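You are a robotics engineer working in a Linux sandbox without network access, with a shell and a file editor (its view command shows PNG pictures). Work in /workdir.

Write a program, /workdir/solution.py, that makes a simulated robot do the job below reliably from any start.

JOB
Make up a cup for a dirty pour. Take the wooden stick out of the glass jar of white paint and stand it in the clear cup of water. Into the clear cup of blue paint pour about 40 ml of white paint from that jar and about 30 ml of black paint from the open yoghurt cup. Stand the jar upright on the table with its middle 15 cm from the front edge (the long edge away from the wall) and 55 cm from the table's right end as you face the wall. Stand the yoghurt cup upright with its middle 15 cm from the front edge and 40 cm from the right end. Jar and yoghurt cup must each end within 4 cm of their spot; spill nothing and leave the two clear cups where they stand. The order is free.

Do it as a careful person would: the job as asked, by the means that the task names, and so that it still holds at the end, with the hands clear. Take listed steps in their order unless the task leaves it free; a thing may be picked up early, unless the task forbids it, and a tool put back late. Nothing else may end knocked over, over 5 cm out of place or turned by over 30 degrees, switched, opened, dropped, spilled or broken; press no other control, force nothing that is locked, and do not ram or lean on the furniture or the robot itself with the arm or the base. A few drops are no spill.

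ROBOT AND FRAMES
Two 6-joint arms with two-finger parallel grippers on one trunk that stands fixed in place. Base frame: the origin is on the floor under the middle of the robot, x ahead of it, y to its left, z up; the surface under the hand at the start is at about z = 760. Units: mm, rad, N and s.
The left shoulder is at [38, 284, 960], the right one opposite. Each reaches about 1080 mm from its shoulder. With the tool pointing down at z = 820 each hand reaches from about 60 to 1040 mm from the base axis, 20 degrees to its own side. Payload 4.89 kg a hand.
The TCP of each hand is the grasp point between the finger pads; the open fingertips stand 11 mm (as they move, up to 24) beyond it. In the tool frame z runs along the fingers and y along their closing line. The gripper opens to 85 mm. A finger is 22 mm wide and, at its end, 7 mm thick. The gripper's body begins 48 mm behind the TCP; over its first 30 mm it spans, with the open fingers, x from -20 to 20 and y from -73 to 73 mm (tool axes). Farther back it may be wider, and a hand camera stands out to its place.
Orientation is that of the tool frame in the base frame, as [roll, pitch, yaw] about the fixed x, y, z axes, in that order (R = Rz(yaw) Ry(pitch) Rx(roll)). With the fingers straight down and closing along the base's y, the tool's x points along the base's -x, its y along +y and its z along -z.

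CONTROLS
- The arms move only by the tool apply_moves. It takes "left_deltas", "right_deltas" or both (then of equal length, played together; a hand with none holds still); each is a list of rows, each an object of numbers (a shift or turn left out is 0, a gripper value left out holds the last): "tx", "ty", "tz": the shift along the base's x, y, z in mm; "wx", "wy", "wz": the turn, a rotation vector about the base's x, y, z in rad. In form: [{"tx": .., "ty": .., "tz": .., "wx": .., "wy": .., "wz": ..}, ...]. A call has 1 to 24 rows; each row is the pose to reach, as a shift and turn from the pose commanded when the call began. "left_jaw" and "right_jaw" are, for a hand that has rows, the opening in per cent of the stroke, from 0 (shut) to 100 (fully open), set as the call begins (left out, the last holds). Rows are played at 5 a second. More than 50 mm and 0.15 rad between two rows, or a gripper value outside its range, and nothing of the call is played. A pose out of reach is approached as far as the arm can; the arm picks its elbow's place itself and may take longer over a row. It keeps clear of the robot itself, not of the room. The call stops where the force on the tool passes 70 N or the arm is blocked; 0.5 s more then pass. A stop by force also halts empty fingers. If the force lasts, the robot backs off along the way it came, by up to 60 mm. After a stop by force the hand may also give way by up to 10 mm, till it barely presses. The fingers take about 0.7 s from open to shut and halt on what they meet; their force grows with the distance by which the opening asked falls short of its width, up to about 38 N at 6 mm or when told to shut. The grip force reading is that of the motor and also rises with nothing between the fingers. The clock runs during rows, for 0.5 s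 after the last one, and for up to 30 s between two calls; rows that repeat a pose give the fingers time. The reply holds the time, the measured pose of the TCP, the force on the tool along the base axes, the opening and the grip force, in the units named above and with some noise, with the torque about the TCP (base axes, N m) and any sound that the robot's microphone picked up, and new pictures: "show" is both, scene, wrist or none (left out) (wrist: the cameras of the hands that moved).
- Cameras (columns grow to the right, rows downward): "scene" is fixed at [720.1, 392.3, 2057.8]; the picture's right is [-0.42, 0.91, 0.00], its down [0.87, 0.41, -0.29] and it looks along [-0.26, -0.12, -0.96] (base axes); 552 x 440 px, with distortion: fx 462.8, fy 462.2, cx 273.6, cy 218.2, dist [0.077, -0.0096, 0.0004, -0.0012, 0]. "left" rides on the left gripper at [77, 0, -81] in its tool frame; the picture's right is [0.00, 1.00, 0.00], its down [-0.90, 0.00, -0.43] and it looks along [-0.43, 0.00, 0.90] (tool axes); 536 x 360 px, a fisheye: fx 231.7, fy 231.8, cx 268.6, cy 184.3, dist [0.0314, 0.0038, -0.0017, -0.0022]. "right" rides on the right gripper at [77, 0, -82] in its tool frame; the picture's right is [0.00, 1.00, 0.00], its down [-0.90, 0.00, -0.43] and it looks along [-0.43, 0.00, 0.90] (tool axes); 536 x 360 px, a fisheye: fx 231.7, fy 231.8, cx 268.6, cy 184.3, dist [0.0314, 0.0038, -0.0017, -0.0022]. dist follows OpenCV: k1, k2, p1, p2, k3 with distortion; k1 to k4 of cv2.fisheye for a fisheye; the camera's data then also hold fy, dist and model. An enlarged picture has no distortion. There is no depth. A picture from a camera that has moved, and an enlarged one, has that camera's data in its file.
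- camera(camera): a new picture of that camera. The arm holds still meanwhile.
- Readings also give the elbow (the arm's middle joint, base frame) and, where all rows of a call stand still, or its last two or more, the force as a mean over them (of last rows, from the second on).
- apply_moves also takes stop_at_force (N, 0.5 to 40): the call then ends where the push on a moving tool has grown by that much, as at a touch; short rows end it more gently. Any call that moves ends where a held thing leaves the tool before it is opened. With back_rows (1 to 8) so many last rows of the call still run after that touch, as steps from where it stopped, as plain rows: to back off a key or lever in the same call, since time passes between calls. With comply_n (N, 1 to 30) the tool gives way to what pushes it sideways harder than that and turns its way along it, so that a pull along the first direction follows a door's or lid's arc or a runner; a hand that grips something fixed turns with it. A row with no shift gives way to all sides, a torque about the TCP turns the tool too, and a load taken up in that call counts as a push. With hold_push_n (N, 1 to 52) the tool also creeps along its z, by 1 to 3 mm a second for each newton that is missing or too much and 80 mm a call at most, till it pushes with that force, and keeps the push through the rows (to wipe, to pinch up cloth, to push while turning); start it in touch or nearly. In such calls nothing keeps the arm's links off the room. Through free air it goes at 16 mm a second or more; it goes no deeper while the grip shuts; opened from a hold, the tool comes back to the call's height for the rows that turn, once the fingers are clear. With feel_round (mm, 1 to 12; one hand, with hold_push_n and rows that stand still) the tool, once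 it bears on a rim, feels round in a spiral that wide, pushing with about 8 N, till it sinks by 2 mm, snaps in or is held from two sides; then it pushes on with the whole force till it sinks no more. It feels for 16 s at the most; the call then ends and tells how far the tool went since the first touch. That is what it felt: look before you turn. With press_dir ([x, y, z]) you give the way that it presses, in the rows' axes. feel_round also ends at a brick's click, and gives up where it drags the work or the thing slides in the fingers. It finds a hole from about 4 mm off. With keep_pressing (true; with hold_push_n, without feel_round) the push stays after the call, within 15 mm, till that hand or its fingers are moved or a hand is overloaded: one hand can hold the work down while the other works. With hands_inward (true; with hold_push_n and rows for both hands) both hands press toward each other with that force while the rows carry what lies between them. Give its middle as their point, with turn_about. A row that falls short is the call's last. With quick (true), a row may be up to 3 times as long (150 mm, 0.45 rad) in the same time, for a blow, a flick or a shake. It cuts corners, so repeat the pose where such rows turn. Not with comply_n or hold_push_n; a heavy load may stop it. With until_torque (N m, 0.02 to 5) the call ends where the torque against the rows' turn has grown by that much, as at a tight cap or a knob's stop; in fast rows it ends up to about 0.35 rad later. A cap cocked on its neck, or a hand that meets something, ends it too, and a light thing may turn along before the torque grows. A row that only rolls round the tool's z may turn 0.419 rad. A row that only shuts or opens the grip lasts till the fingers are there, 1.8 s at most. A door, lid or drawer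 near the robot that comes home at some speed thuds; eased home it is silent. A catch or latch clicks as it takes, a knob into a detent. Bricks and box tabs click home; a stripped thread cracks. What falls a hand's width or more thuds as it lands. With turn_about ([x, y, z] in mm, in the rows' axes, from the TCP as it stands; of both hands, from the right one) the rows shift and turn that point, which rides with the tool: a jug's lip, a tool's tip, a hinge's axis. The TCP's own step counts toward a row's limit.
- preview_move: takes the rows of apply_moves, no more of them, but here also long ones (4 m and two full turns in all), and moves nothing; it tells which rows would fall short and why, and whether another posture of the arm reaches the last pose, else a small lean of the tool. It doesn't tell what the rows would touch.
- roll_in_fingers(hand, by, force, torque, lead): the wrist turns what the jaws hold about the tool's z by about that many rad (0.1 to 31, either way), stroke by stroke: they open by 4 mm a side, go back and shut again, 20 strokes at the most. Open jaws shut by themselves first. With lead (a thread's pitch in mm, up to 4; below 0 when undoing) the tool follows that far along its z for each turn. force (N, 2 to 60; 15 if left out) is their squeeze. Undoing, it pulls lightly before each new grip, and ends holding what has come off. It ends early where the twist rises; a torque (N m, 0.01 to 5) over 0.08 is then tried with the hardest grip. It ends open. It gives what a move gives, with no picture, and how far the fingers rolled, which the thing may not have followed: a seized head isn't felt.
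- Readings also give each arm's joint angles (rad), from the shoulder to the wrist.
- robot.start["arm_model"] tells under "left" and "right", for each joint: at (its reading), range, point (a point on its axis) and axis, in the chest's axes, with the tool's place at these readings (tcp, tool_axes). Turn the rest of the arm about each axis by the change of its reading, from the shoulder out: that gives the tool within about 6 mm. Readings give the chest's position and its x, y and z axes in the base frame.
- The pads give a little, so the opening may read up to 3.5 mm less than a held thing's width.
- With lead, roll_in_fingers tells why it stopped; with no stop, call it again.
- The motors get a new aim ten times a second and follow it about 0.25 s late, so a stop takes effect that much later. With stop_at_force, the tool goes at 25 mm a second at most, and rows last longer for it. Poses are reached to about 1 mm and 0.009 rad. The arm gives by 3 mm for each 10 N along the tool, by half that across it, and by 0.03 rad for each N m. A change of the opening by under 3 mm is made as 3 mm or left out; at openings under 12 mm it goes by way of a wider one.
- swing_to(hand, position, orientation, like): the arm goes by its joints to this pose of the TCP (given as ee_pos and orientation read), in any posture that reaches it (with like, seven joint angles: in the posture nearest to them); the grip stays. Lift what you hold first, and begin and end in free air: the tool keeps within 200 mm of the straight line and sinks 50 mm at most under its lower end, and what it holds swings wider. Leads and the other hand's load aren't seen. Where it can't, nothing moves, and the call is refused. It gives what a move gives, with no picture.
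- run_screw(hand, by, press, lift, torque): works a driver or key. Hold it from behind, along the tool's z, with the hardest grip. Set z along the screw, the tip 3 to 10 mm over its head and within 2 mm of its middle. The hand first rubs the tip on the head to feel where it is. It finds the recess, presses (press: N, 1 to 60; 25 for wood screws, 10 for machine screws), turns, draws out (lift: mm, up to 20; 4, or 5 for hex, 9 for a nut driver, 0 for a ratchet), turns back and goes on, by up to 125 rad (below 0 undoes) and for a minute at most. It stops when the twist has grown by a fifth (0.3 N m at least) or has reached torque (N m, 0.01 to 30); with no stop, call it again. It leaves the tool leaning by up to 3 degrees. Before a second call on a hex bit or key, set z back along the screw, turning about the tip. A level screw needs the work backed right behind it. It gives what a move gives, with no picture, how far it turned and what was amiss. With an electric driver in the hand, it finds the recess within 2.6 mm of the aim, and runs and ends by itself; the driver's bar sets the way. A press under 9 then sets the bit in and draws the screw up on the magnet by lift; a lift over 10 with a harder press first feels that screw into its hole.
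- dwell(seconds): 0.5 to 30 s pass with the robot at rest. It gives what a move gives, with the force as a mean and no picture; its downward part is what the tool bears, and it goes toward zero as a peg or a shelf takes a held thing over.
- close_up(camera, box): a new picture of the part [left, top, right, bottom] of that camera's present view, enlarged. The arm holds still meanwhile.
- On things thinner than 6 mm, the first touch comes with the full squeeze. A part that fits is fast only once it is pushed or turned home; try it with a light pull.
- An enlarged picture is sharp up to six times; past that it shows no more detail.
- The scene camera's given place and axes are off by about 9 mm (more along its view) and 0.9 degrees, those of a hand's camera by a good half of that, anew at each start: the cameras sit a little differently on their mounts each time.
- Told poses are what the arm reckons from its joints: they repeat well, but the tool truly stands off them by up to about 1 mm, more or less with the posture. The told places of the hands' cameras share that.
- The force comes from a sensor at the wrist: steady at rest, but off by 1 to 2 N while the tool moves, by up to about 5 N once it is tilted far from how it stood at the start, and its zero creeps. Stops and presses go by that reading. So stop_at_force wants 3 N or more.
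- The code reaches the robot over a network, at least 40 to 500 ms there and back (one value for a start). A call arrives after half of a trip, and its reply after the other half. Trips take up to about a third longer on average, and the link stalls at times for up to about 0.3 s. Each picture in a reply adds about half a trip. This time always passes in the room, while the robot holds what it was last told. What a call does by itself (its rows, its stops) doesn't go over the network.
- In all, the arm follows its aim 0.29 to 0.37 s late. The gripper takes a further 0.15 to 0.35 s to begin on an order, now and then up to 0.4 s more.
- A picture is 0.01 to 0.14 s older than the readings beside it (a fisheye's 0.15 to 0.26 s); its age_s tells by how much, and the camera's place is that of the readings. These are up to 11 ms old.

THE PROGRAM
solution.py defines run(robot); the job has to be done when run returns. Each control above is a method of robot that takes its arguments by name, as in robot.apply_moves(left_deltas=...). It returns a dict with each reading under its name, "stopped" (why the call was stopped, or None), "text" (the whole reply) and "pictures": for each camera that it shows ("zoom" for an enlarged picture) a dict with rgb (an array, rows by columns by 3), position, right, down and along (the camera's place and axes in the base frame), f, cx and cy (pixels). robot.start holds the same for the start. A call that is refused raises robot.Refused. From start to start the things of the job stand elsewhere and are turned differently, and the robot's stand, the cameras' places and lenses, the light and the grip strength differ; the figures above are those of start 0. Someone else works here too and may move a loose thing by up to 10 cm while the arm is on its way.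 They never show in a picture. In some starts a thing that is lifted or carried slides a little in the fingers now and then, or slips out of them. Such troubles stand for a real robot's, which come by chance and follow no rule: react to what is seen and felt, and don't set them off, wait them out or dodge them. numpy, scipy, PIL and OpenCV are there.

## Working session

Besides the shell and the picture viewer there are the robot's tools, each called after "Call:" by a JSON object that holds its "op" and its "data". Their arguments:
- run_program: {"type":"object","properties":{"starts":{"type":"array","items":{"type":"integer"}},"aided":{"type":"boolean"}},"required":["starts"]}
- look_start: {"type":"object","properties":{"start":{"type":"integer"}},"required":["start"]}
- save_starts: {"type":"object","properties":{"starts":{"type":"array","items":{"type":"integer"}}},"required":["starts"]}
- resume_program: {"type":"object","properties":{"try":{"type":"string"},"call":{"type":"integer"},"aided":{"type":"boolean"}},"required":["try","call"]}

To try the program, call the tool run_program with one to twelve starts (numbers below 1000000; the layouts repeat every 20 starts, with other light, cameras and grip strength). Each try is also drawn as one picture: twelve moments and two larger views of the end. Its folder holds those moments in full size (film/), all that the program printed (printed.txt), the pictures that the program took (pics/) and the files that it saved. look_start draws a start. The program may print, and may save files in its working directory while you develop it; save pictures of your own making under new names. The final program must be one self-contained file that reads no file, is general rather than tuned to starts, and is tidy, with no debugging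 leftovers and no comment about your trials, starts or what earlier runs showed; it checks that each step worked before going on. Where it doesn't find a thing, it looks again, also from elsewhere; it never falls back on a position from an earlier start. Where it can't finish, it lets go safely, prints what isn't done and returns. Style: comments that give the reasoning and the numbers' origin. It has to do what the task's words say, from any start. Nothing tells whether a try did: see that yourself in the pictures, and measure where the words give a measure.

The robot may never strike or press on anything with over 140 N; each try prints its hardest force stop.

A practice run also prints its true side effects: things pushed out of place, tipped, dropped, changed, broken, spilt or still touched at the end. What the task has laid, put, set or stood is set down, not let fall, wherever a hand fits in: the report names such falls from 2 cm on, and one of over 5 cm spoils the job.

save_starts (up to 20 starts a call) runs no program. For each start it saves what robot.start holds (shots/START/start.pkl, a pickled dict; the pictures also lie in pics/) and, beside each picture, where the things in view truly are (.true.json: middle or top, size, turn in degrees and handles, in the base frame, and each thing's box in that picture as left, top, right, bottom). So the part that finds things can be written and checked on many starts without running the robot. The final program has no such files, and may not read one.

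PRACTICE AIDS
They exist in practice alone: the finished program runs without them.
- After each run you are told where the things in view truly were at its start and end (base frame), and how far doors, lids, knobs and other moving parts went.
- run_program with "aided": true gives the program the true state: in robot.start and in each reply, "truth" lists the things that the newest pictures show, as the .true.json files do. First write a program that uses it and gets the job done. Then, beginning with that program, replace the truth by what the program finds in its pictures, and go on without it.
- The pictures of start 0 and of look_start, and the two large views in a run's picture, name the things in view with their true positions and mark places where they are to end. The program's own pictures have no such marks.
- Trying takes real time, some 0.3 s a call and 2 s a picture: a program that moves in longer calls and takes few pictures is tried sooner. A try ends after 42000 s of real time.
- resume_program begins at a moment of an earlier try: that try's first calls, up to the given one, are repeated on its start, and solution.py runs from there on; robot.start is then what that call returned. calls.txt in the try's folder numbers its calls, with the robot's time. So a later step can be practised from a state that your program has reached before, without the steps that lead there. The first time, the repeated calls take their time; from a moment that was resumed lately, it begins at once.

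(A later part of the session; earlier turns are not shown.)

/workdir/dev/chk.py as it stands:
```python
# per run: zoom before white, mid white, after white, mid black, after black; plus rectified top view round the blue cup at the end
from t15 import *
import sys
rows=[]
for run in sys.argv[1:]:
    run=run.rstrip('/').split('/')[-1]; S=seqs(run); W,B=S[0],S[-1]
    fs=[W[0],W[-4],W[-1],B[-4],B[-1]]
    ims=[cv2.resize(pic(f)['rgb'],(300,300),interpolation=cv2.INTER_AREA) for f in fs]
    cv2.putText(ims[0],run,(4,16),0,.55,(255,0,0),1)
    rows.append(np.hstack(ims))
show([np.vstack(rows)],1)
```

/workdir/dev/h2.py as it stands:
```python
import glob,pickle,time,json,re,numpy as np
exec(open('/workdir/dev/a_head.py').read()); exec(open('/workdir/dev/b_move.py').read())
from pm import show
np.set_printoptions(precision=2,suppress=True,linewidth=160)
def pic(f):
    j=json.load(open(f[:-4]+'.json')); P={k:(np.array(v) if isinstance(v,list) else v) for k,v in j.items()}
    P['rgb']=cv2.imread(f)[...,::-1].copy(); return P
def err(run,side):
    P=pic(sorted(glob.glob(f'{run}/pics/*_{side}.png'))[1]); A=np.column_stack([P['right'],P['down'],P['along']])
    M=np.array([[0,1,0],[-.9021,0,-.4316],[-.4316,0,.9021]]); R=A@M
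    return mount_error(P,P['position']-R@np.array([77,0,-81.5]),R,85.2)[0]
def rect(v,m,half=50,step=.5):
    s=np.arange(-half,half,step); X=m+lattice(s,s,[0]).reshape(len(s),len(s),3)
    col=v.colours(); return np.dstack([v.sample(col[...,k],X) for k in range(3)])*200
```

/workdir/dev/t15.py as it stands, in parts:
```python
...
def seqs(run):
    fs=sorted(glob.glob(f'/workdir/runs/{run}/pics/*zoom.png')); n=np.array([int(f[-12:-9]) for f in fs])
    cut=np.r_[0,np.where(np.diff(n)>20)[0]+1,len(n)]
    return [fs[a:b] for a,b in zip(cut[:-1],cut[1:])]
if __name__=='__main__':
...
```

View /workdir/view/m.png

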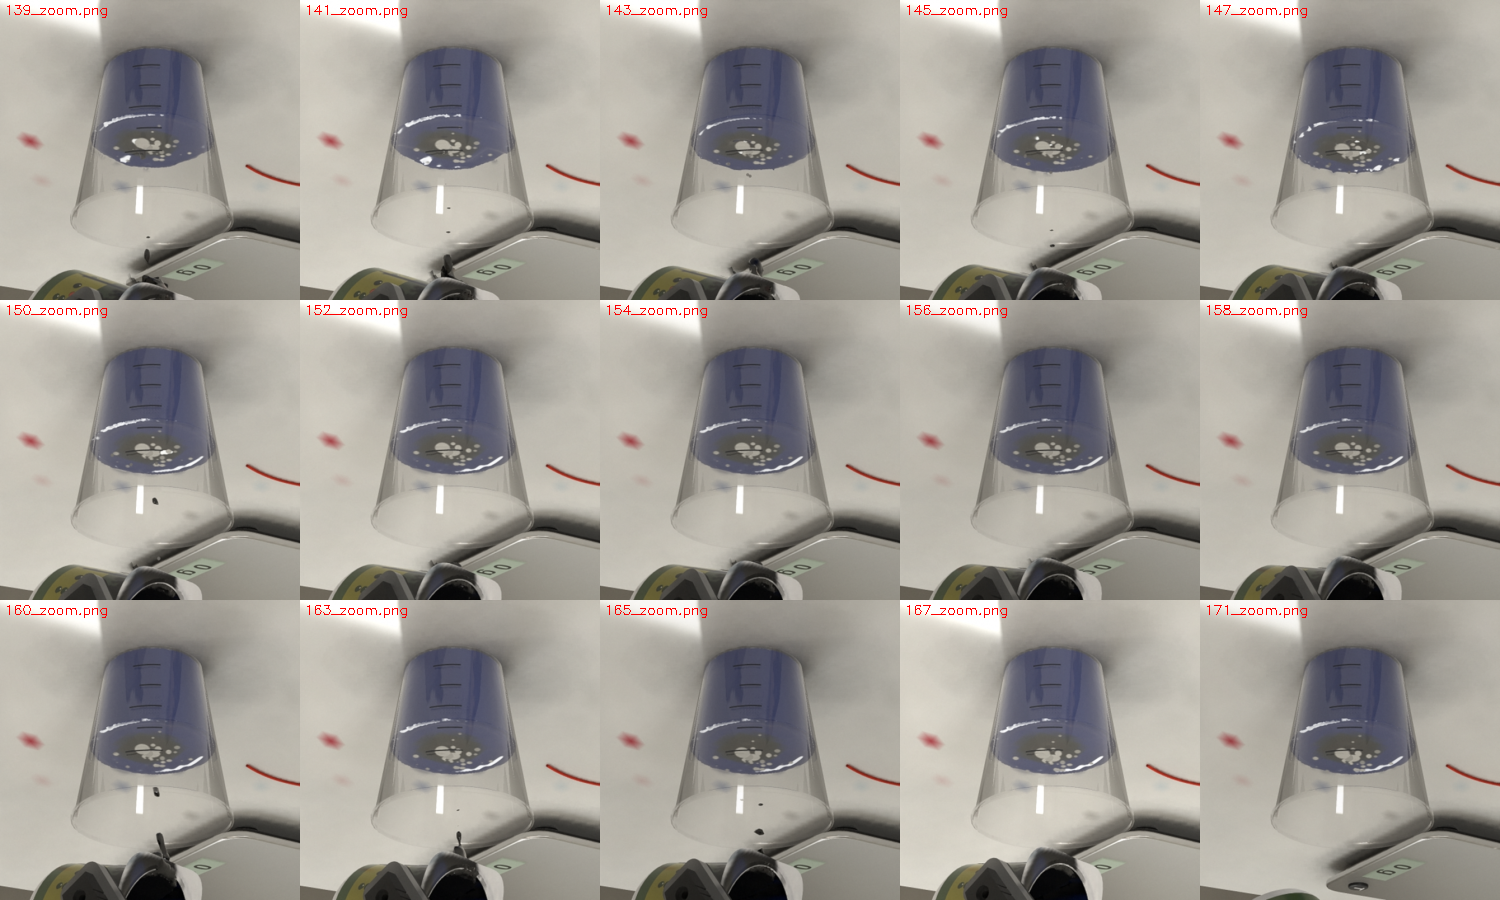

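Call:
{"op": "run_program", "data": {"starts": [52,53,54,55,61,62,63,64,65,66,67,76]}}

```text
start 52: the program ran to its end; ended at 394 s after 279 calls; force stops 0; side effects: none; picture: runs/030_start52/film.png
truly, at the start (base frame, mm): stir stick middle [791.0, 80.0, 824.0], turned -99.0 degrees; mixing cup middle [518.0, 180.0, 801.0], turned 55.0 degrees; paint jar middle [793.0, 89.0, 802.0], turned -90.0 degrees; cup of blue middle [583.0, -223.0, 801.0], turned -89.0 degrees; table front strip top [465.0, 300.0, 760.0], turned -90.0 degrees; yoghurt cup middle [922.0, 52.0, 788.0], turned -90.0 degrees; small riser cup middle [729.0, 403.0, 780.0], turned -90.0 degrees; small riser cup middle [726.0, 255.0, 780.0], turned -90.0 degrees; flower painting middle [831.0, 327.0, 805.0], turned -91.0 degrees; round drip tray middle [825.0, 331.0, 770.0], turned -90.0 degrees
truly, at the end (base frame, mm): stir stick middle [517.0, 161.0, 822.0], turned -89.0 degrees; mixing cup middle [518.0, 180.0, 801.0], turned 55.0 degrees; paint jar middle [475.0, -4.0, 802.0], turned -60.0 degrees; cup of blue middle [583.0, -223.0, 801.0], turned -89.0 degrees; table front strip top [465.0, 300.0, 760.0], turned -90.0 degrees; yoghurt cup middle [477.0, -151.0, 788.0], turned -72.0 degrees; kitchen scale tare button middle [794.0, -415.0, 779.0], slid to -0.0 (shut 0.0, open 2.0); pulling string middle [759.0, 30.0, 761.0]; spare string middle [865.0, -203.0, 761.0]
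truly, parts that move: kitchen scale tare button slides from 0 (shut) to 2 (open) mm: -0 at the start, -0 to -0 on the way, -0 at the end
The jar: it slipped out of the fingers.
Done: 32 ml of 30 poured from the yoghurt cup, which stands 1 mm from its spot.
Done: 41 ml of 40 poured from the jar, which stands 0 mm from its spot.

start 53: the program ran to its end; ended at 360 s after 267 calls; force stops 0; side effects: none; picture: runs/030_start53/film.png
truly, at the start (base frame, mm): stir stick middle [741.0, 80.0, 824.0], turned -99.0 degrees; mixing cup middle [470.0, 185.0, 801.0], turned -6.0 degrees; paint jar middle [743.0, 89.0, 802.0], turned -90.0 degrees; cup of blue middle [620.0, -272.0, 801.0], turned -138.0 degrees; table front strip top [415.0, 300.0, 760.0], turned -90.0 degrees; yoghurt cup middle [872.0, 52.0, 788.0], turned -90.0 degrees; small riser cup middle [676.0, 255.0, 780.0], turned -90.0 degrees; pulling string middle [709.0, 30.0, 761.0]; small riser cup middle [679.0, 403.0, 780.0], turned -90.0 degrees; spare string middle [815.0, -203.0, 761.0]
truly, at the end (base frame, mm): stir stick middle [469.0, 166.0, 822.0], turned -90.0 degrees; mixing cup middle [470.0, 185.0, 801.0], turned -6.0 degrees; paint jar middle [426.0, -3.0, 802.0], turned -67.0 degrees; cup of blue middle [620.0, -272.0, 801.0], turned -138.0 degrees; table front strip top [415.0, 300.0, 760.0], turned -90.0 degrees; yoghurt cup middle [428.0, -145.0, 788.0], turned -72.0 degrees; kitchen scale tare button middle [744.0, -415.0, 779.0], slid to -0.0 (shut 0.0, open 2.0); pulling string middle [709.0, 30.0, 761.0]; spare string middle [815.0, -203.0, 761.0]
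truly, parts that move: kitchen scale tare button slides from 0 (shut) to 2 (open) mm: -0 at the start, -0 to -0 on the way, -0 at the end
Done: 29 ml of 30 poured from the yoghurt cup, which stands 7 mm from its spot.
Done: 43 ml of 40 poured from the jar, which stands 1 mm from its spot.

start 54: the program ran to its end; ended at 303 s after 264 calls; force stops 0; side effects: none; picture: runs/030_start54/film.png
truly, at the start (base frame, mm): stir stick middle [791.0, 80.0, 824.0], turned -99.0 degrees; mixing cup middle [516.0, 185.0, 801.0], turned 21.0 degrees; paint jar middle [793.0, 89.0, 802.0], turned -90.0 degrees; cup of blue middle [609.0, -220.0, 801.0], turned -71.0 degrees; table front strip top [465.0, 300.0, 760.0], turned -90.0 degrees; yoghurt cup middle [922.0, 52.0, 788.0], turned -90.0 degrees; small riser cup middle [726.0, 255.0, 780.0], turned -90.0 degrees; small riser cup middle [729.0, 403.0, 780.0], turned -90.0 degrees
truly, at the end (base frame, mm): stir stick middle [512.0, 166.0, 822.0], turned -92.0 degrees; mixing cup middle [516.0, 185.0, 801.0], turned 21.0 degrees; paint jar middle [477.0, 0.0, 802.0], turned -70.0 degrees; cup of blue middle [609.0, -220.0, 801.0], turned -71.0 degrees; table front strip top [465.0, 300.0, 760.0], turned -90.0 degrees; yoghurt cup middle [477.0, -149.0, 788.0], turned -72.0 degrees; kitchen scale tare button middle [794.0, -415.0, 779.0], slid to -0.0 (shut 0.0, open 2.0); pulling string middle [759.0, 30.0, 761.0]; spare string middle [865.0, -203.0, 761.0]
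truly, parts that move: kitchen scale tare button slides from 0 (shut) to 2 (open) mm: -0 at the start, -0 to -0 on the way, -0 at the end
Done: 28 ml of 30 poured from the yoghurt cup, which stands 1 mm from its spot.
Done: 42 ml of 40 poured from the jar, which stands 3 mm from its spot.

start 55: the program ran to its end; ended at 394 s after 269 calls; force stops 0; side effects: none; picture: runs/030_start55/film.png
truly, at the start (base frame, mm): stir stick middle [741.0, 80.0, 824.0], turned -99.0 degrees; mixing cup middle [496.0, 174.0, 801.0], turned -59.0 degrees; paint jar middle [743.0, 89.0, 802.0], turned -90.0 degrees; cup of blue middle [546.0, -280.0, 801.0], turned 143.0 degrees; table front strip top [415.0, 300.0, 760.0], turned -90.0 degrees; yoghurt cup middle [872.0, 52.0, 788.0], turned -90.0 degrees; kitchen scale tare button middle [744.0, -415.0, 779.0], slid to -0.0 (shut 0.0, open 2.0); kitchen scale middle [830.0, -360.0, 769.0], turned -90.0 degrees; spare string middle [815.0, -203.0, 761.0]; small riser cup middle [676.0, 255.0, 780.0], turned -90.0 degrees; small riser cup middle [679.0, 403.0, 780.0], turned -90.0 degrees; flower painting middle [781.0, 327.0, 805.0], turned -91.0 degrees
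truly, at the end (base frame, mm): stir stick middle [494.0, 155.0, 822.0], turned -90.0 degrees; mixing cup middle [496.0, 174.0, 801.0], turned -59.0 degrees; paint jar middle [425.0, 1.0, 802.0], turned -70.0 degrees; cup of blue middle [546.0, -280.0, 801.0], turned 143.0 degrees; table front strip top [415.0, 300.0, 760.0], turned -90.0 degrees; yoghurt cup middle [427.0, -149.0, 788.0], turned -73.0 degrees; kitchen scale tare button middle [744.0, -415.0, 779.0], slid to -0.0 (shut 0.0, open 2.0); pulling string middle [709.0, 30.0, 761.0]; spare string middle [815.0, -203.0, 761.0]
truly, parts that move: kitchen scale tare button slides from 0 (shut) to 2 (open) mm: -0 at the start, -0 to -0 on the way, -0 at the end
Done: 30 ml of 30 poured from the yoghurt cup, which stands 1 mm from its spot.
Done: 42 ml of 40 poured from the jar, which stands 2 mm from its spot.

start 61: the program ran to its end; ended at 360 s after 295 calls; force stops 0; side effects: none; picture: runs/030_start61/film.png
truly, at the start (base frame, mm): stir stick middle [791.0, 131.0, 824.0], turned -99.0 degrees; mixing cup middle [512.0, 219.0, 801.0], turned 51.0 degrees; paint jar middle [793.0, 140.0, 802.0], turned -90.0 degrees; cup of blue middle [590.0, -260.0, 801.0], turned 68.0 degrees; table front strip top [465.0, 350.0, 760.0], turned -90.0 degrees; yoghurt cup middle [922.0, 102.0, 788.0], turned -90.0 degrees; small riser cup middle [726.0, 305.0, 780.0], turned -90.0 degrees; small riser cup middle [729.0, 453.0, 780.0], turned -90.0 degrees; flower painting middle [831.0, 377.0, 805.0], turned -91.0 degrees; round drip tray middle [825.0, 381.0, 770.0], turned -90.0 degrees; pulling string middle [759.0, 80.0, 761.0]; small riser cup middle [932.0, 301.0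, 780.0], turned -90.0 degrees
truly, at the end (base frame, mm): stir stick middle [512.0, 200.0, 822.0], turned -91.0 degrees; mixing cup middle [512.0, 219.0, 801.0], turned 51.0 degrees; paint jar middle [477.0, 49.0, 802.0], turned -59.0 degrees; cup of blue middle [590.0, -260.0, 801.0], turned 68.0 degrees; table front strip top [465.0, 350.0, 760.0], turned -90.0 degrees; yoghurt cup middle [477.0, -102.0, 788.0], turned -73.0 degrees; kitchen scale tare button middle [794.0, -365.0, 779.0], slid to -0.0 (shut 0.0, open 2.0); pulling string middle [759.0, 80.0, 761.0]; spare string middle [865.0, -153.0, 761.0]
truly, parts that move: kitchen scale tare button slides from 0 (shut) to 2 (open) mm: -0 at the start, -0 to -0 on the way, -0 at the end
The jar: it slipped out of the fingers.
Done: 32 ml of 30 poured from the yoghurt cup, which stands 0 mm from its spot.
Done: 41 ml of 40 poured from the jar, which stands 3 mm from its spot.

start 62: the program ran to its end; ended at 406 s after 261 calls; force stops 0; side effects: none; picture: runs/030_start62/film.png
truly, at the start (base frame, mm): stir stick middle [791.0, 81.0, 824.0], turned -99.0 degrees; mixing cup middle [542.0, 193.0, 801.0], turned 113.0 degrees; paint jar middle [793.0, 90.0, 802.0], turned -90.0 degrees; cup of blue middle [602.0, -326.0, 801.0], turned 51.0 degrees; table front strip top [465.0, 300.0, 760.0], turned -90.0 degrees; yoghurt cup middle [922.0, 52.0, 788.0], turned -90.0 degrees; small riser cup middle [726.0, 255.0, 780.0], turned -90.0 degrees
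truly, at the end (base frame, mm): stir stick middle [543.0, 174.0, 822.0], turned -89.0 degrees; mixing cup middle [542.0, 193.0, 801.0], turned 113.0 degrees; paint jar middle [477.0, -4.0, 802.0], turned -61.0 degrees; cup of blue middle [602.0, -326.0, 801.0], turned 51.0 degrees; table front strip top [465.0, 300.0, 760.0], turned -90.0 degrees; yoghurt cup middle [479.0, -152.0, 788.0], turned -72.0 degrees; kitchen scale tare button middle [794.0, -415.0, 779.0], slid to -0.0 (shut 0.0, open 2.0); pulling string middle [759.0, 30.0, 761.0]; spare string middle [865.0, -203.0, 761.0]
truly, parts that move: kitchen scale tare button slides from 0 (shut) to 2 (open) mm: -0 at the start, -0 to -0 on the way, -0 at the end
Done: 31 ml of 30 poured from the yoghurt cup, which stands 1 mm from its spot.
Done: 41 ml of 40 poured from the jar, which stands 2 mm from its spot.

start 63: the program ran to its end; ended at 388 s after 274 calls; force stops 0; side effects: none; picture: runs/030_start63/film.png
truly, at the start (base frame, mm): stir stick middle [791.0, 130.0, 824.0], turned -99.0 degrees; mixing cup middle [553.0, 226.0, 801.0], turned 71.0 degrees; paint jar middle [793.0, 139.0, 802.0], turned -90.0 degrees; cup of blue middle [578.0, -135.0, 801.0], turned -165.0 degrees; table front strip top [465.0, 350.0, 760.0], turned -90.0 degrees; yoghurt cup middle [922.0, 102.0, 788.0], turned -90.0 degrees; small riser cup middle [726.0, 305.0, 780.0], turned -90.0 degrees
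truly, at the end (base frame, mm): stir stick middle [551.0, 207.0, 822.0], turned -91.0 degrees; mixing cup middle [553.0, 226.0, 801.0], turned 71.0 degrees; paint jar middle [474.0, 48.0, 802.0], turned -69.0 degrees; cup of blue middle [578.0, -135.0, 801.0], turned -165.0 degrees; table front strip top [465.0, 350.0, 760.0], turned -90.0 degrees; yoghurt cup middle [474.0, -102.0, 788.0], turned -73.0 degrees; kitchen scale tare button middle [794.0, -365.0, 779.0], slid to -0.0 (shut 0.0, open 2.0); pulling string middle [759.0, 80.0, 761.0]; spare string middle [865.0, -153.0, 761.0]
truly, parts that move: kitchen scale tare button slides from 0 (shut) to 2 (open) mm: -0 at the start, -0 to -0 on the way, -0 at the end
Done: 32 ml of 30 poured from the yoghurt cup, which stands 1 mm from its spot.
Done: 41 ml of 40 poured from the jar, which stands 2 mm from its spot.

start 64: the program ran to its end; ended at 305 s after 260 calls; force stops 0; side effects: none; picture: runs/030_start64/film.png
truly, at the start (base frame, mm): stir stick middle [791.0, 80.0, 824.0], turned -99.0 degrees; mixing cup middle [524.0, 160.0, 801.0], turned 172.0 degrees; paint jar middle [793.0, 89.0, 802.0], turned -90.0 degrees; cup of blue middle [615.0, -204.0, 801.0], turned -62.0 degrees; table front strip top [465.0, 300.0, 760.0], turned -90.0 degrees; yoghurt cup middle [900.0, 65.0, 788.0], turned 3.0 degrees; small riser cup middle [726.0, 255.0, 780.0], turned -90.0 degrees; small riser cup middle [729.0, 403.0, 780.0], turned -90.0 degrees; flower painting middle [831.0, 327.0, 805.0], turned -91.0 degrees
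truly, at the end (base frame, mm): stir stick middle [524.0, 141.0, 822.0], turned -90.0 degrees; mixing cup middle [524.0, 160.0, 801.0], turned 172.0 degrees; paint jar middle [476.0, -2.0, 802.0], turned -70.0 degrees; cup of blue middle [615.0, -204.0, 801.0], turned -62.0 degrees; table front strip top [465.0, 300.0, 760.0], turned -90.0 degrees; yoghurt cup middle [475.0, -151.0, 788.0], turned 9.0 degrees; kitchen scale tare button middle [794.0, -415.0, 779.0], slid to -0.0 (shut 0.0, open 2.0); pulling string middle [759.0, 30.0, 761.0]; spare string middle [865.0, -203.0, 761.0]
truly, parts that move: kitchen scale tare button slides from 0 (shut) to 2 (open) mm: -0 at the start, -0 to -0 on the way, -0 at the end
Done: 29 ml of 30 poured from the yoghurt cup, which stands 1 mm from its spot.
Done: 43 ml of 40 poured from the jar, which stands 2 mm from its spot.

start 65: the program ran to its end; ended at 305 s after 273 calls; force stops 0; side effects: none; picture: runs/030_start65/film.png
truly, at the start (base frame, mm): stir stick middle [791.0, 131.0, 824.0], turned -99.0 degrees; mixing cup middle [533.0, 248.0, 801.0], turned -43.0 degrees; paint jar middle [793.0, 140.0, 802.0], turned -90.0 degrees; cup of blue middle [641.0, -134.0, 801.0], turned -18.0 degrees; table front strip top [465.0, 350.0, 760.0], turned -90.0 degrees; yoghurt cup middle [922.0, 102.0, 788.0], turned -90.0 degrees
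truly, at the end (base frame, mm): stir stick middle [533.0, 229.0, 822.0], turned -88.0 degrees; mixing cup middle [533.0, 248.0, 801.0], turned -43.0 degrees; paint jar middle [480.0, 47.0, 802.0], turned -69.0 degrees; cup of blue middle [641.0, -134.0, 801.0], turned -18.0 degrees; table front strip top [465.0, 350.0, 760.0], turned -90.0 degrees; yoghurt cup middle [480.0, -97.0, 788.0], turned -72.0 degrees; kitchen scale tare button middle [794.0, -365.0, 779.0], slid to -0.0 (shut 0.0, open 2.0); pulling string middle [759.0, 80.0, 761.0]; spare string middle [865.0, -153.0, 761.0]
truly, parts that move: kitchen scale tare button slides from 0 (shut) to 2 (open) mm: -0 at the start, -0 to -0 on the way, -0 at the end
Done: 30 ml of 30 poured from the yoghurt cup, which stands 5 mm from its spot.
Done: 41 ml of 40 poured from the jar, which stands 1 mm from its spot.

start 66: the program ran to its end; ended at 367 s after 275 calls; force stops 0; side effects: none; picture: runs/030_start66/film.png
truly, at the start (base frame, mm): stir stick middle [791.0, 80.0, 824.0], turned -99.0 degrees; mixing cup middle [552.0, 176.0, 801.0], turned -154.0 degrees; paint jar middle [793.0, 89.0, 802.0], turned -90.0 degrees; cup of blue middle [662.0, -197.0, 801.0], turned -39.0 degrees; table front strip top [465.0, 300.0, 760.0], turned -90.0 degrees; yoghurt cup middle [922.0, 52.0, 788.0], turned -90.0 degrees; small riser cup middle [726.0, 255.0, 780.0], turned -90.0 degrees; small riser cup middle [729.0, 403.0, 780.0], turned -90.0 degrees; flower painting middle [831.0, 327.0, 805.0], turned -91.0 degrees
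truly, at the end (base frame, mm): stir stick middle [553.0, 157.0, 822.0], turned -90.0 degrees; mixing cup middle [552.0, 176.0, 801.0], turned -154.0 degrees; paint jar middle [479.0, 0.0, 802.0], turned -69.0 degrees; cup of blue middle [662.0, -197.0, 801.0], turned -39.0 degrees; table front strip top [465.0, 300.0, 760.0], turned -90.0 degrees; yoghurt cup middle [480.0, -149.0, 788.0], turned -73.0 degrees; kitchen scale tare button middle [794.0, -415.0, 779.0], slid to -0.0 (shut 0.0, open 2.0); pulling string middle [759.0, 30.0, 761.0]; spare string middle [865.0, -203.0, 761.0]
truly, parts that move: kitchen scale tare button slides from 0 (shut) to 2 (open) mm: -0 at the start, -0 to -0 on the way, -0 at the end
Done: 36 ml of 30 poured from the yoghurt cup, which stands 1 mm from its spot.
Done: 39 ml of 40 poured from the jar, which stands 1 mm from its spot.

start 67: the program ran to its end; ended at 299 s after 259 calls; force stops 0; side effects: none; picture: runs/030_start67/film.png
truly, at the start (base frame, mm): stir stick middle [741.0, 80.0, 824.0], turned -99.0 degrees; mixing cup middle [480.0, 180.0, 801.0], turned -90.0 degrees; paint jar middle [743.0, 89.0, 802.0], turned -90.0 degrees; cup of blue middle [620.0, -199.0, 801.0], turned 1.0 degrees; table front strip top [415.0, 300.0, 760.0], turned -90.0 degrees; yoghurt cup middle [872.0, 52.0, 788.0], turned -90.0 degrees; small riser cup middle [676.0, 255.0, 780.0], turned -90.0 degrees; small riser cup middle [679.0, 403.0, 780.0], turned -90.0 degrees; flower painting middle [781.0, 327.0, 805.0], turned -91.0 degrees; round drip tray middle [775.0, 331.0, 770.0], turned -90.0 degrees; small riser cup middle [882.0, 251.0, 780.0], turned -90.0 degrees
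truly, at the end (base frame, mm): stir stick middle [479.0, 161.0, 822.0], turned -89.0 degrees; mixing cup middle [480.0, 180.0, 801.0], turned -90.0 degrees; paint jar middle [431.0, -4.0, 802.0], turned -69.0 degrees; cup of blue middle [620.0, -199.0, 801.0], turned 1.0 degrees; table front strip top [415.0, 300.0, 760.0], turned -90.0 degrees; yoghurt cup middle [433.0, -152.0, 788.0], turned -73.0 degrees; kitchen scale tare button middle [744.0, -415.0, 779.0], slid to -0.0 (shut 0.0, open 2.0); pulling string middle [709.0, 30.0, 761.0]; spare string middle [815.0, -203.0, 761.0]
truly, parts that move: kitchen scale tare button slides from 0 (shut) to 2 (open) mm: -0 at the start, -0 to -0 on the way, -0 at the end
Done: 28 ml of 30 poured from the yoghurt cup, which stands 2 mm from its spot.
Done: 40 ml of 40 poured from the jar, which stands 1 mm from its spot.

start 76: the program ran to its end; ended at 368 s after 258 calls; force stops 0; side effects: none; picture: runs/030_start76/film.png
truly, at the start (base frame, mm): stir stick middle [841.0, 131.0, 824.0], turned -99.0 degrees; mixing cup middle [588.0, 245.0, 801.0], turned -161.0 degrees; paint jar middle [843.0, 140.0, 802.0], turned -90.0 degrees; cup of blue middle [712.0, -192.0, 801.0], turned 90.0 degrees; table front strip top [515.0, 350.0, 760.0], turned -90.0 degrees; yoghurt cup middle [972.0, 102.0, 788.0], turned -90.0 degrees; small riser cup middle [776.0, 305.0, 780.0], turned -90.0 degrees; small riser cup middle [779.0, 453.0, 780.0], turned -90.0 degrees
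truly, at the end (base frame, mm): stir stick middle [587.0, 226.0, 822.0], turned -90.0 degrees; mixing cup middle [588.0, 245.0, 801.0], turned -161.0 degrees; paint jar middle [528.0, 48.0, 802.0], turned -69.0 degrees; cup of blue middle [712.0, -192.0, 801.0], turned 90.0 degrees; table front strip top [515.0, 350.0, 760.0], turned -90.0 degrees; yoghurt cup middle [528.0, -103.0, 788.0], turned -72.0 degrees; kitchen scale tare button middle [844.0, -365.0, 779.0], slid to -0.0 (shut 0.0, open 2.0); pulling string middle [809.0, 80.0, 761.0]; spare string middle [915.0, -153.0, 761.0]
truly, parts that move: kitchen scale tare button slides from 0 (shut) to 2 (open) mm: -0 at the start, -0 to -0 on the way, -0 at the end
Done: 30 ml of 30 poured from the yoghurt cup, which stands 1 mm from its spot.
Done: 41 ml of 40 poured from the jar, which stands 2 mm from its spot.
```

```bash
cd /workdir; for d in runs/030_*; do echo "== $d"; grep -E "held stick|stick length|SHORT|STOP|PREVIEW|unreadable|settled|^gauge" $d/dbg.txt | cut -c1-170; done
```

```text
== runs/030_start52
held stick [ 0.2 -0.2] [0.9399999976158142, 0.5600000023841858]
STOP 72.6 [516.7 179.  894.1] stopped in row 21 (right hand): the force on the tool changed by as much as was asked; the
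stick length 107.10101345745784
gauge [-1.3 -0.8] 34.2 0.82
  settled 44.6 32.2
STOP 203.7 [ 475.7 -151.5  817.7] stopped in row 12 (right hand): the force on the tool changed by as much as was asked; the
STOP 232.0 [788.2  82.5 867.6] stopped in row 7 (right hand): the held thing left the tool; the commanded pose is now the
gauge [-1.3 -0.8] 44.6 0.73
  settled 58.1 41.4
STOP 376.2 [476.6  -1.9 813.9] stopped in row 12 (right hand): the force on the tool changed by as much as was asked; the
== runs/030_start53
held stick [ 0.5 -1.8] [1.0, 0.6100000143051147]
STOP 68.6 [469.7 184.8 915. ] stopped in row 10 (right hand): the force on the tool changed by as much as was asked; the
stick length 128.02618839715
gauge [-0.4 -0.3] 34.0 0.74
  settled 43.9 29.3
STOP 205.9 [ 426.5 -150.   818.3] stopped in row 10 (right hand): the force on the tool changed by as much as was asked; the
gauge [-1.7 -1.1] 44.3 0.58
  settled 58.3 43.3
STOP 343.8 [426.2  -1.6 814.9] stopped in row 11 (right hand): the force on the tool changed by as much as was asked; the
== runs/030_start54
held stick [-2.7 -0.1] [0.8899999856948853, 0.5799999833106995]
STOP 62.8 [512.  185.1 894. ] stopped in row 20 (right hand): the force on the tool changed by as much as was asked; the
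stick length 106.99409589776519
gauge [2.1 1.3] 33.4 0.8
  settled 42.4 28.0
STOP 172.6 [ 477.4 -147.1  819.6] stopped in row 11 (right hand): the force on the tool changed by as much as was asked; the
gauge [1.7 1.1] 42.8 0.51
  settled 57.3 42.3
STOP 288.7 [477.3   0.3 812.8] stopped in row 11 (right hand): the force on the tool changed by as much as was asked; the
== runs/030_start55
held stick [-0.8 -0.1] [0.949999988079071, 0.5299999713897705]
STOP 74.3 [494.5 174.6 894. ] stopped in row 20 (right hand): the force on the tool changed by as much as was asked; the
stick length 106.99798823420292
gauge [1.3 0.8] 33.3 0.82
  settled 43.1 30.2
STOP 227.1 [ 426.5 -146.3  810.8] stopped in row 11 (right hand): the force on the tool changed by as much as was asked; the
gauge [0.4 0.3] 44.0 0.44
  settled 57.9 42.2
STOP 375.2 [425.5   1.2 813.5] stopped in row 10 (right hand): the force on the tool changed by as much as was asked; the
== runs/030_start61
held stick [-1.3 -0.8] [0.9800000190734863, 0.5299999713897705]
STOP 65.2 [511.  218.6 896.6] stopped in row 19 (right hand): the force on the tool changed by as much as was asked; the
stick length 109.58321905767775
SHORT right 87.1 [929.5  30.5 943. ] , approached as far as the arm can: row 3 (row 3: joint 3 at its end (1 is at the shoulder); short by 13.0 mm and 0.0 rad)
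gauge [0.8 0.5] 33.3 0.85
  settled 43.5 32.2
STOP 186.5 [477.6 -99.3 810.7] stopped in row 11 (right hand): the force on the tool changed by as much as was asked; the
STOP 212.4 [787.1 134.5 886.4] stopped in row 9 (right hand): the held thing left the tool; the commanded pose is now the
gauge [1.3 0.8] 44.0 0.76
  settled 57.9 41.0
STOP 344.6 [477.2  50.  817.1] stopped in row 11 (right hand): the force on the tool changed by as much as was asked; the
== runs/030_start62
held stick [ 0.9 -1.6] [0.9100000262260437, 0.5799999833106995]
STOP 76.5 [543.8 191.9 894.7] stopped in row 20 (right hand): the force on the tool changed by as much as was asked; the
stick length 107.73629910379896
gauge [-1.3 -0.8] 30.8 0.89
  settled 41.0 30.6
STOP 229.8 [ 479.2 -148.3  814.8] stopped in row 11 (right hand): the force on the tool changed by as much as was asked; the
gauge [-1.3 -0.8] 41.3 0.78
  settled 55.1 40.9
STOP 387.3 [478.6  -0.7 815.2] stopped in row 10 (right hand): the force on the tool changed by as much as was asked; the
== runs/030_start63
held stick [ 0.9 -0.2] [0.9399999976158142, 0.5]
STOP 77.2 [552.3 226.8 893.3] stopped in row 21 (right hand): the force on the tool changed by as much as was asked; the
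stick length 106.30388254058244
SHORT right 101.1 [929.1  30.6 943.6] , approached as far as the arm can: row 3 (row 3: joint 3 at its end (1 is at the shoulder); short by 15.0 mm and 0.0 rad)
gauge [0.8 0.5] 34.6 0.71
  settled 43.2 31.6
STOP 234.4 [474.3 -98.7 810.8] stopped in row 11 (right hand): the force on the tool changed by as much as was asked; the
gauge [0.4 0.3] 43.8 0.63
  settled 57.3 40.8
STOP 370.6 [474.6  49.1 813. ] stopped in row 12 (right hand): the force on the tool changed by as much as was asked; the
== runs/030_start64
held stick [-0.1 -0.3] [0.9599999785423279, 0.6299999952316284]
STOP 63.4 [523.8 159.9 894.6] stopped in row 20 (right hand): the force on the tool changed by as much as was asked; the
stick length 107.59990242660797
gauge [-0.8 -0.5] 31.7 0.83
  settled 41.4 29.5
STOP 171.0 [ 478.  -147.5  811.3] stopped in row 12 (right hand): the force on the tool changed by as much as was asked; the
gauge [0. 0.] 42.0 0.75
  settled 56.6 42.6
STOP 290.6 [477.3  -1.7 812.8] stopped in row 12 (right hand): the force on the tool changed by as much as was asked; the
== runs/030_start65
held stick [-0.6 -0.6] [0.9399999976158142, 0.5400000214576721]
STOP 62.9 [531.8 247.7 895.5] stopped in row 19 (right hand): the force on the tool changed by as much as was asked; the
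stick length 108.49440280989131
SHORT right 83.4 [931.1  27.2 942.8] , approached as far as the arm can: row 3 (row 3: joint 3 at its end (1 is at the shoulder); short by 12.0 mm and 0.0 rad)
gauge [0. 0.] 35.4 0.71
  settled 45.0 29.8
STOP 178.6 [ 479.1 -100.7  827.9] stopped in row 10 (right hand): the force on the tool changed by as much as was asked; the
gauge [0.4 0.3] 45.6 0.5
  settled 59.5 40.6
STOP 290.6 [479.7  46.2 813.4] stopped in row 12 (right hand): the force on the tool changed by as much as was asked; the
== runs/030_start66
held stick [0.7 0.5] [0.9300000071525574, 0.49000000953674316]
STOP 69.5 [554.  176.6 895.1] stopped in row 19 (right hand): the force on the tool changed by as much as was asked; the
stick length 108.09474544544014
gauge [0.9 0.5] 33.0 0.82
  settled 45.6 36.2
STOP 208.2 [ 479.6 -147.6  810.7] stopped in row 11 (right hand): the force on the tool changed by as much as was asked; the
gauge [-0.4 -0.3] 46.0 0.68
  settled 59.5 39.3
STOP 350.6 [479.7   0.8 813. ] stopped in row 11 (right hand): the force on the tool changed by as much as was asked; the
== runs/030_start67
held stick [-2.6 -0.7] [0.9300000071525574, 0.5899999737739563]
STOP 63.3 [477.7 178.1 894.8] stopped in row 21 (right hand): the force on the tool changed by as much as was asked; the
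stick length 107.76995286468696
gauge [2.5 1.6] 36.0 0.8
  settled 44.4 28.2
STOP 171.7 [ 430.7 -151.8  827.3] stopped in row 11 (right hand): the force on the tool changed by as much as was asked; the
gauge [1.3 0.8] 45.4 0.67
  settled 58.9 39.6
STOP 284.0 [431.1  -4.4 813. ] stopped in row 10 (right hand): the force on the tool changed by as much as was asked; the
== runs/030_start76
held stick [ 0.2 -0.6] [0.9200000166893005, 0.46000000834465027]
STOP 73.0 [587.1 244.7 893.1] stopped in row 22 (right hand): the force on the tool changed by as much as was asked; the
stick length 106.10265410919487
SHORT right 96.7 [929.2  30.6 942.7] , approached as far as the arm can: row 2 (row 2: joint 3 at its end (1 is at the shoulder); short by 30.0 mm and 0.0 rad)
gauge [-0.4 -0.3] 33.0 0.78
  settled 42.8 29.5
STOP 211.7 [ 528.5 -100.4  809.8] stopped in row 12 (right hand): the force on the tool changed by as much as was asked; the
gauge [-0.8 -0.5] 43.0 0.59
  settled 57.2 40.8
STOP 349.9 [528.3  47.5 813. ] stopped in row 11 (right hand): the force on the tool changed by as much as was asked; the
```

```bash
cd /workdir/dev; cat t29.py; python3 t29.py ../runs/030_* 2>&1 | tail -40
```

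```text
from t15 import *
import sys
def dbg(*a): pass
for run in sys.argv[1:]:
  run=run.rstrip('/').split('/')[-1]; d=open(f'../runs/{run}/dbg.txt').read()
  c=np.array([float(x) for x in re.search(r"blue paint', array\(\[\s*([-\d.]+)\s*,\s*([-\d.]+)",d).groups()])
  e=err('/workdir/runs/'+run,'left')
  for which,S in enumerate(seqs(run)):
    V=[View(pic(f),e) for f in S]; G=Gauge(V[0],c,which==0); v0=cup_volume(G.level); out=[]; l0=G.line
    for v in V[1:]:
        ok=G.update(v); l,ls,p,pm=G.last
        if out or abs(cup_volume(G.level)-v0)>1: out.append(f'{cup_volume(G.level)-v0:.0f}({cup_volume(l)-v0:.0f})'+('' if ok else '!!'))
    print(run,which,f'{l0:.1f}',*out, flush=True)
030_start52 0 35.8
030_start52 1 35.0 -2(-2) 1(1) 4(4) 7(7) 11(11) 14(13) 17(18) 20(20) 22(21) 25(25) 27(25) 29(29)
030_start52 2 45.2 2(2) 14(14) 20(21) 28(27) 33(34) 37(37) 39(38) 41(42) 42(42)
Traceback (most recent call last):
  File "/workdir/dev/t29.py", line 9, in <module>
    V=[View(pic(f),e) for f in S]; G=Gauge(V[0],c,which==0); v0=cup_volume(G.level); out=[]; l0=G.line
                                     ~~~~~^^^^^^^^^^^^^^^^^
  File "<string>", line 440, in __init__
h2.Trouble: the level in the blue cup could not be read
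```

```bash
cd /workdir/dev; sed -i 's/    return \[fs\[a:b\] for a,b in zip(cut\[:-1\],cut\[1:\])\]/    return [fs[a:b] for a,b in zip(cut[:-1],cut[1:]) if b-a>4]/' t15.py; timeout 500 python3 t29.py ../runs/030_* 2>&1 | cut -c1-220
```

```text
030_start52 0 35.0 1(1) 4(4) 8(8) 11(11) 15(15) 17(17) 21(21) 24(23) 26(25) 29(28) 30(28) 32(32)
030_start52 1 45.2 2(2) 14(14) 20(21) 28(27) 33(34) 37(37) 39(38) 41(42) 42(42)
030_start53 0 34.3 1(1) 7(7) 7(8) 14(8) 10(10) 12(11) 15(14) 17(17) 19(20) 23(21) 24(25) 28(28) 31(28) 29(31)
030_start53 1 44.1 7(5) 8(8) 16(16) 21(20) 26(27) 32(30) 35(35) 37(38) 44(40) 43(43)
030_start54 0 34.7 7(7) 9(8) 12(11) 14(14) 17(17) 20(21) 23(23) 23(25) 28(28) 28(30)
030_start54 1 44.1 4(2) 8(9) 14(13) 20(20) 25(24) 30(31) 36(36) 38(36) 39(39) 43(41) 42(44)
030_start55 0 34.5 8(8) 12(11) 13(14) 17(15) 17(15) 19(21) 24(21) 24(25) 28(27) 29(28) 29(29) 31(31) 31(32)
030_start55 1 44.7 6(0) 13(11) 19(19) 25(26) 31(30) 35(34) 38(39) 42(42) 42(44)
030_start61 0 32.9 7(7) 11(11) 14(15) 17(17) 20(21) 24(24) 26(24) 28(28) 28(28) 30(29) 31(31)
030_start61 1 43.3 3(3) 9(10) 14(15) 19(18) 23(23) 28(29) 34(34) 36(37) 41(38) 40(42)
030_start62 0 31.3 8(8) 11(11) 14(14) 17(17) 20(21) 25(24) 25(26) 29(28) 29(28) 31(31) 31(31)
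030_start62 1 41.5 4(0) 7(6) 12(11) 17(18) 23(22) 28(29) 34(33) 37(37) 40(41) 41(41)
030_start63 0 35.5 1(1) 4(4) 7(8) 10(11) 13(13) 15(15) 18(18) 20(21) 24(21) 24(25) 28(27) 29(28) 29(29) 29(28) 29(29) 29(29) 29(29) 29(28) 29(29) 32(28) 31(28)
030_start63 1 44.2 11(11) 15(15) 19(18) 25(26) 31(31) 37(38) 42(41) 41(42)
030_start64 0 31.9 1(1) 4(4) 6(6) 6(7) 11(10) 14(14) 18(17) 19(19) 21(21) 24(24) 27(28) 30(30) 30(31)
030_start64 1 42.5 7(5) 11(11) 17(16) 21(22) 28(28) 32(33) 36(35) 37(37) 39(41) 45(41) 43(44)
030_start65 0 35.1 1(1) 3(3) 3(4) 7(7) 10(10) 13(14) 17(16) 17(17) 21(21) 23(24) 25(24) 27(28) 32(28) 30(30)
030_start65 1 45.1 5(1) 11(10) 18(18) 23(23) 28(28) 34(34) 37(38) 40(39) 40(43)
030_start66 0 32.7 8(8) 10(10) 13(14) 17(17) 19(18) 20(21) 25(24) 26(27) 28(28) 28(29) 29(29) 29(28) 29(28) 29(29) 36(35) 36(38)
030_start66 1 45.3 5(4) 9(8) 13(14) 20(19) 24(24) 29(30) 34(34) 38(38) 39(41)
030_start67 0 35.9 7(7) 10(10) 13(14) 17(16) 19(19) 21(21) 24(24) 28(27) 28(28)
030_start67 1 44.8 9(8) 17(17) 22(22) 26(27) 33(33) 38(38) 39(41)
030_start76 0 32.5 8(8) 12(11) 14(14) 17(17) 21(20) 22(22) 25(24) 27(27) 31(28) 29(30)
030_start76 1 42.1 5(5) 11(12) 18(17) 23(23) 31(31) 35(35) 38(38) 40(39) 40(42)
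```

```bash
cd /workdir/dev; timeout 300 python3 chk.py ../runs/030_start52 ../runs/030_start53 ../runs/030_start61 ../runs/030_start66
```

```text
(no output)
```

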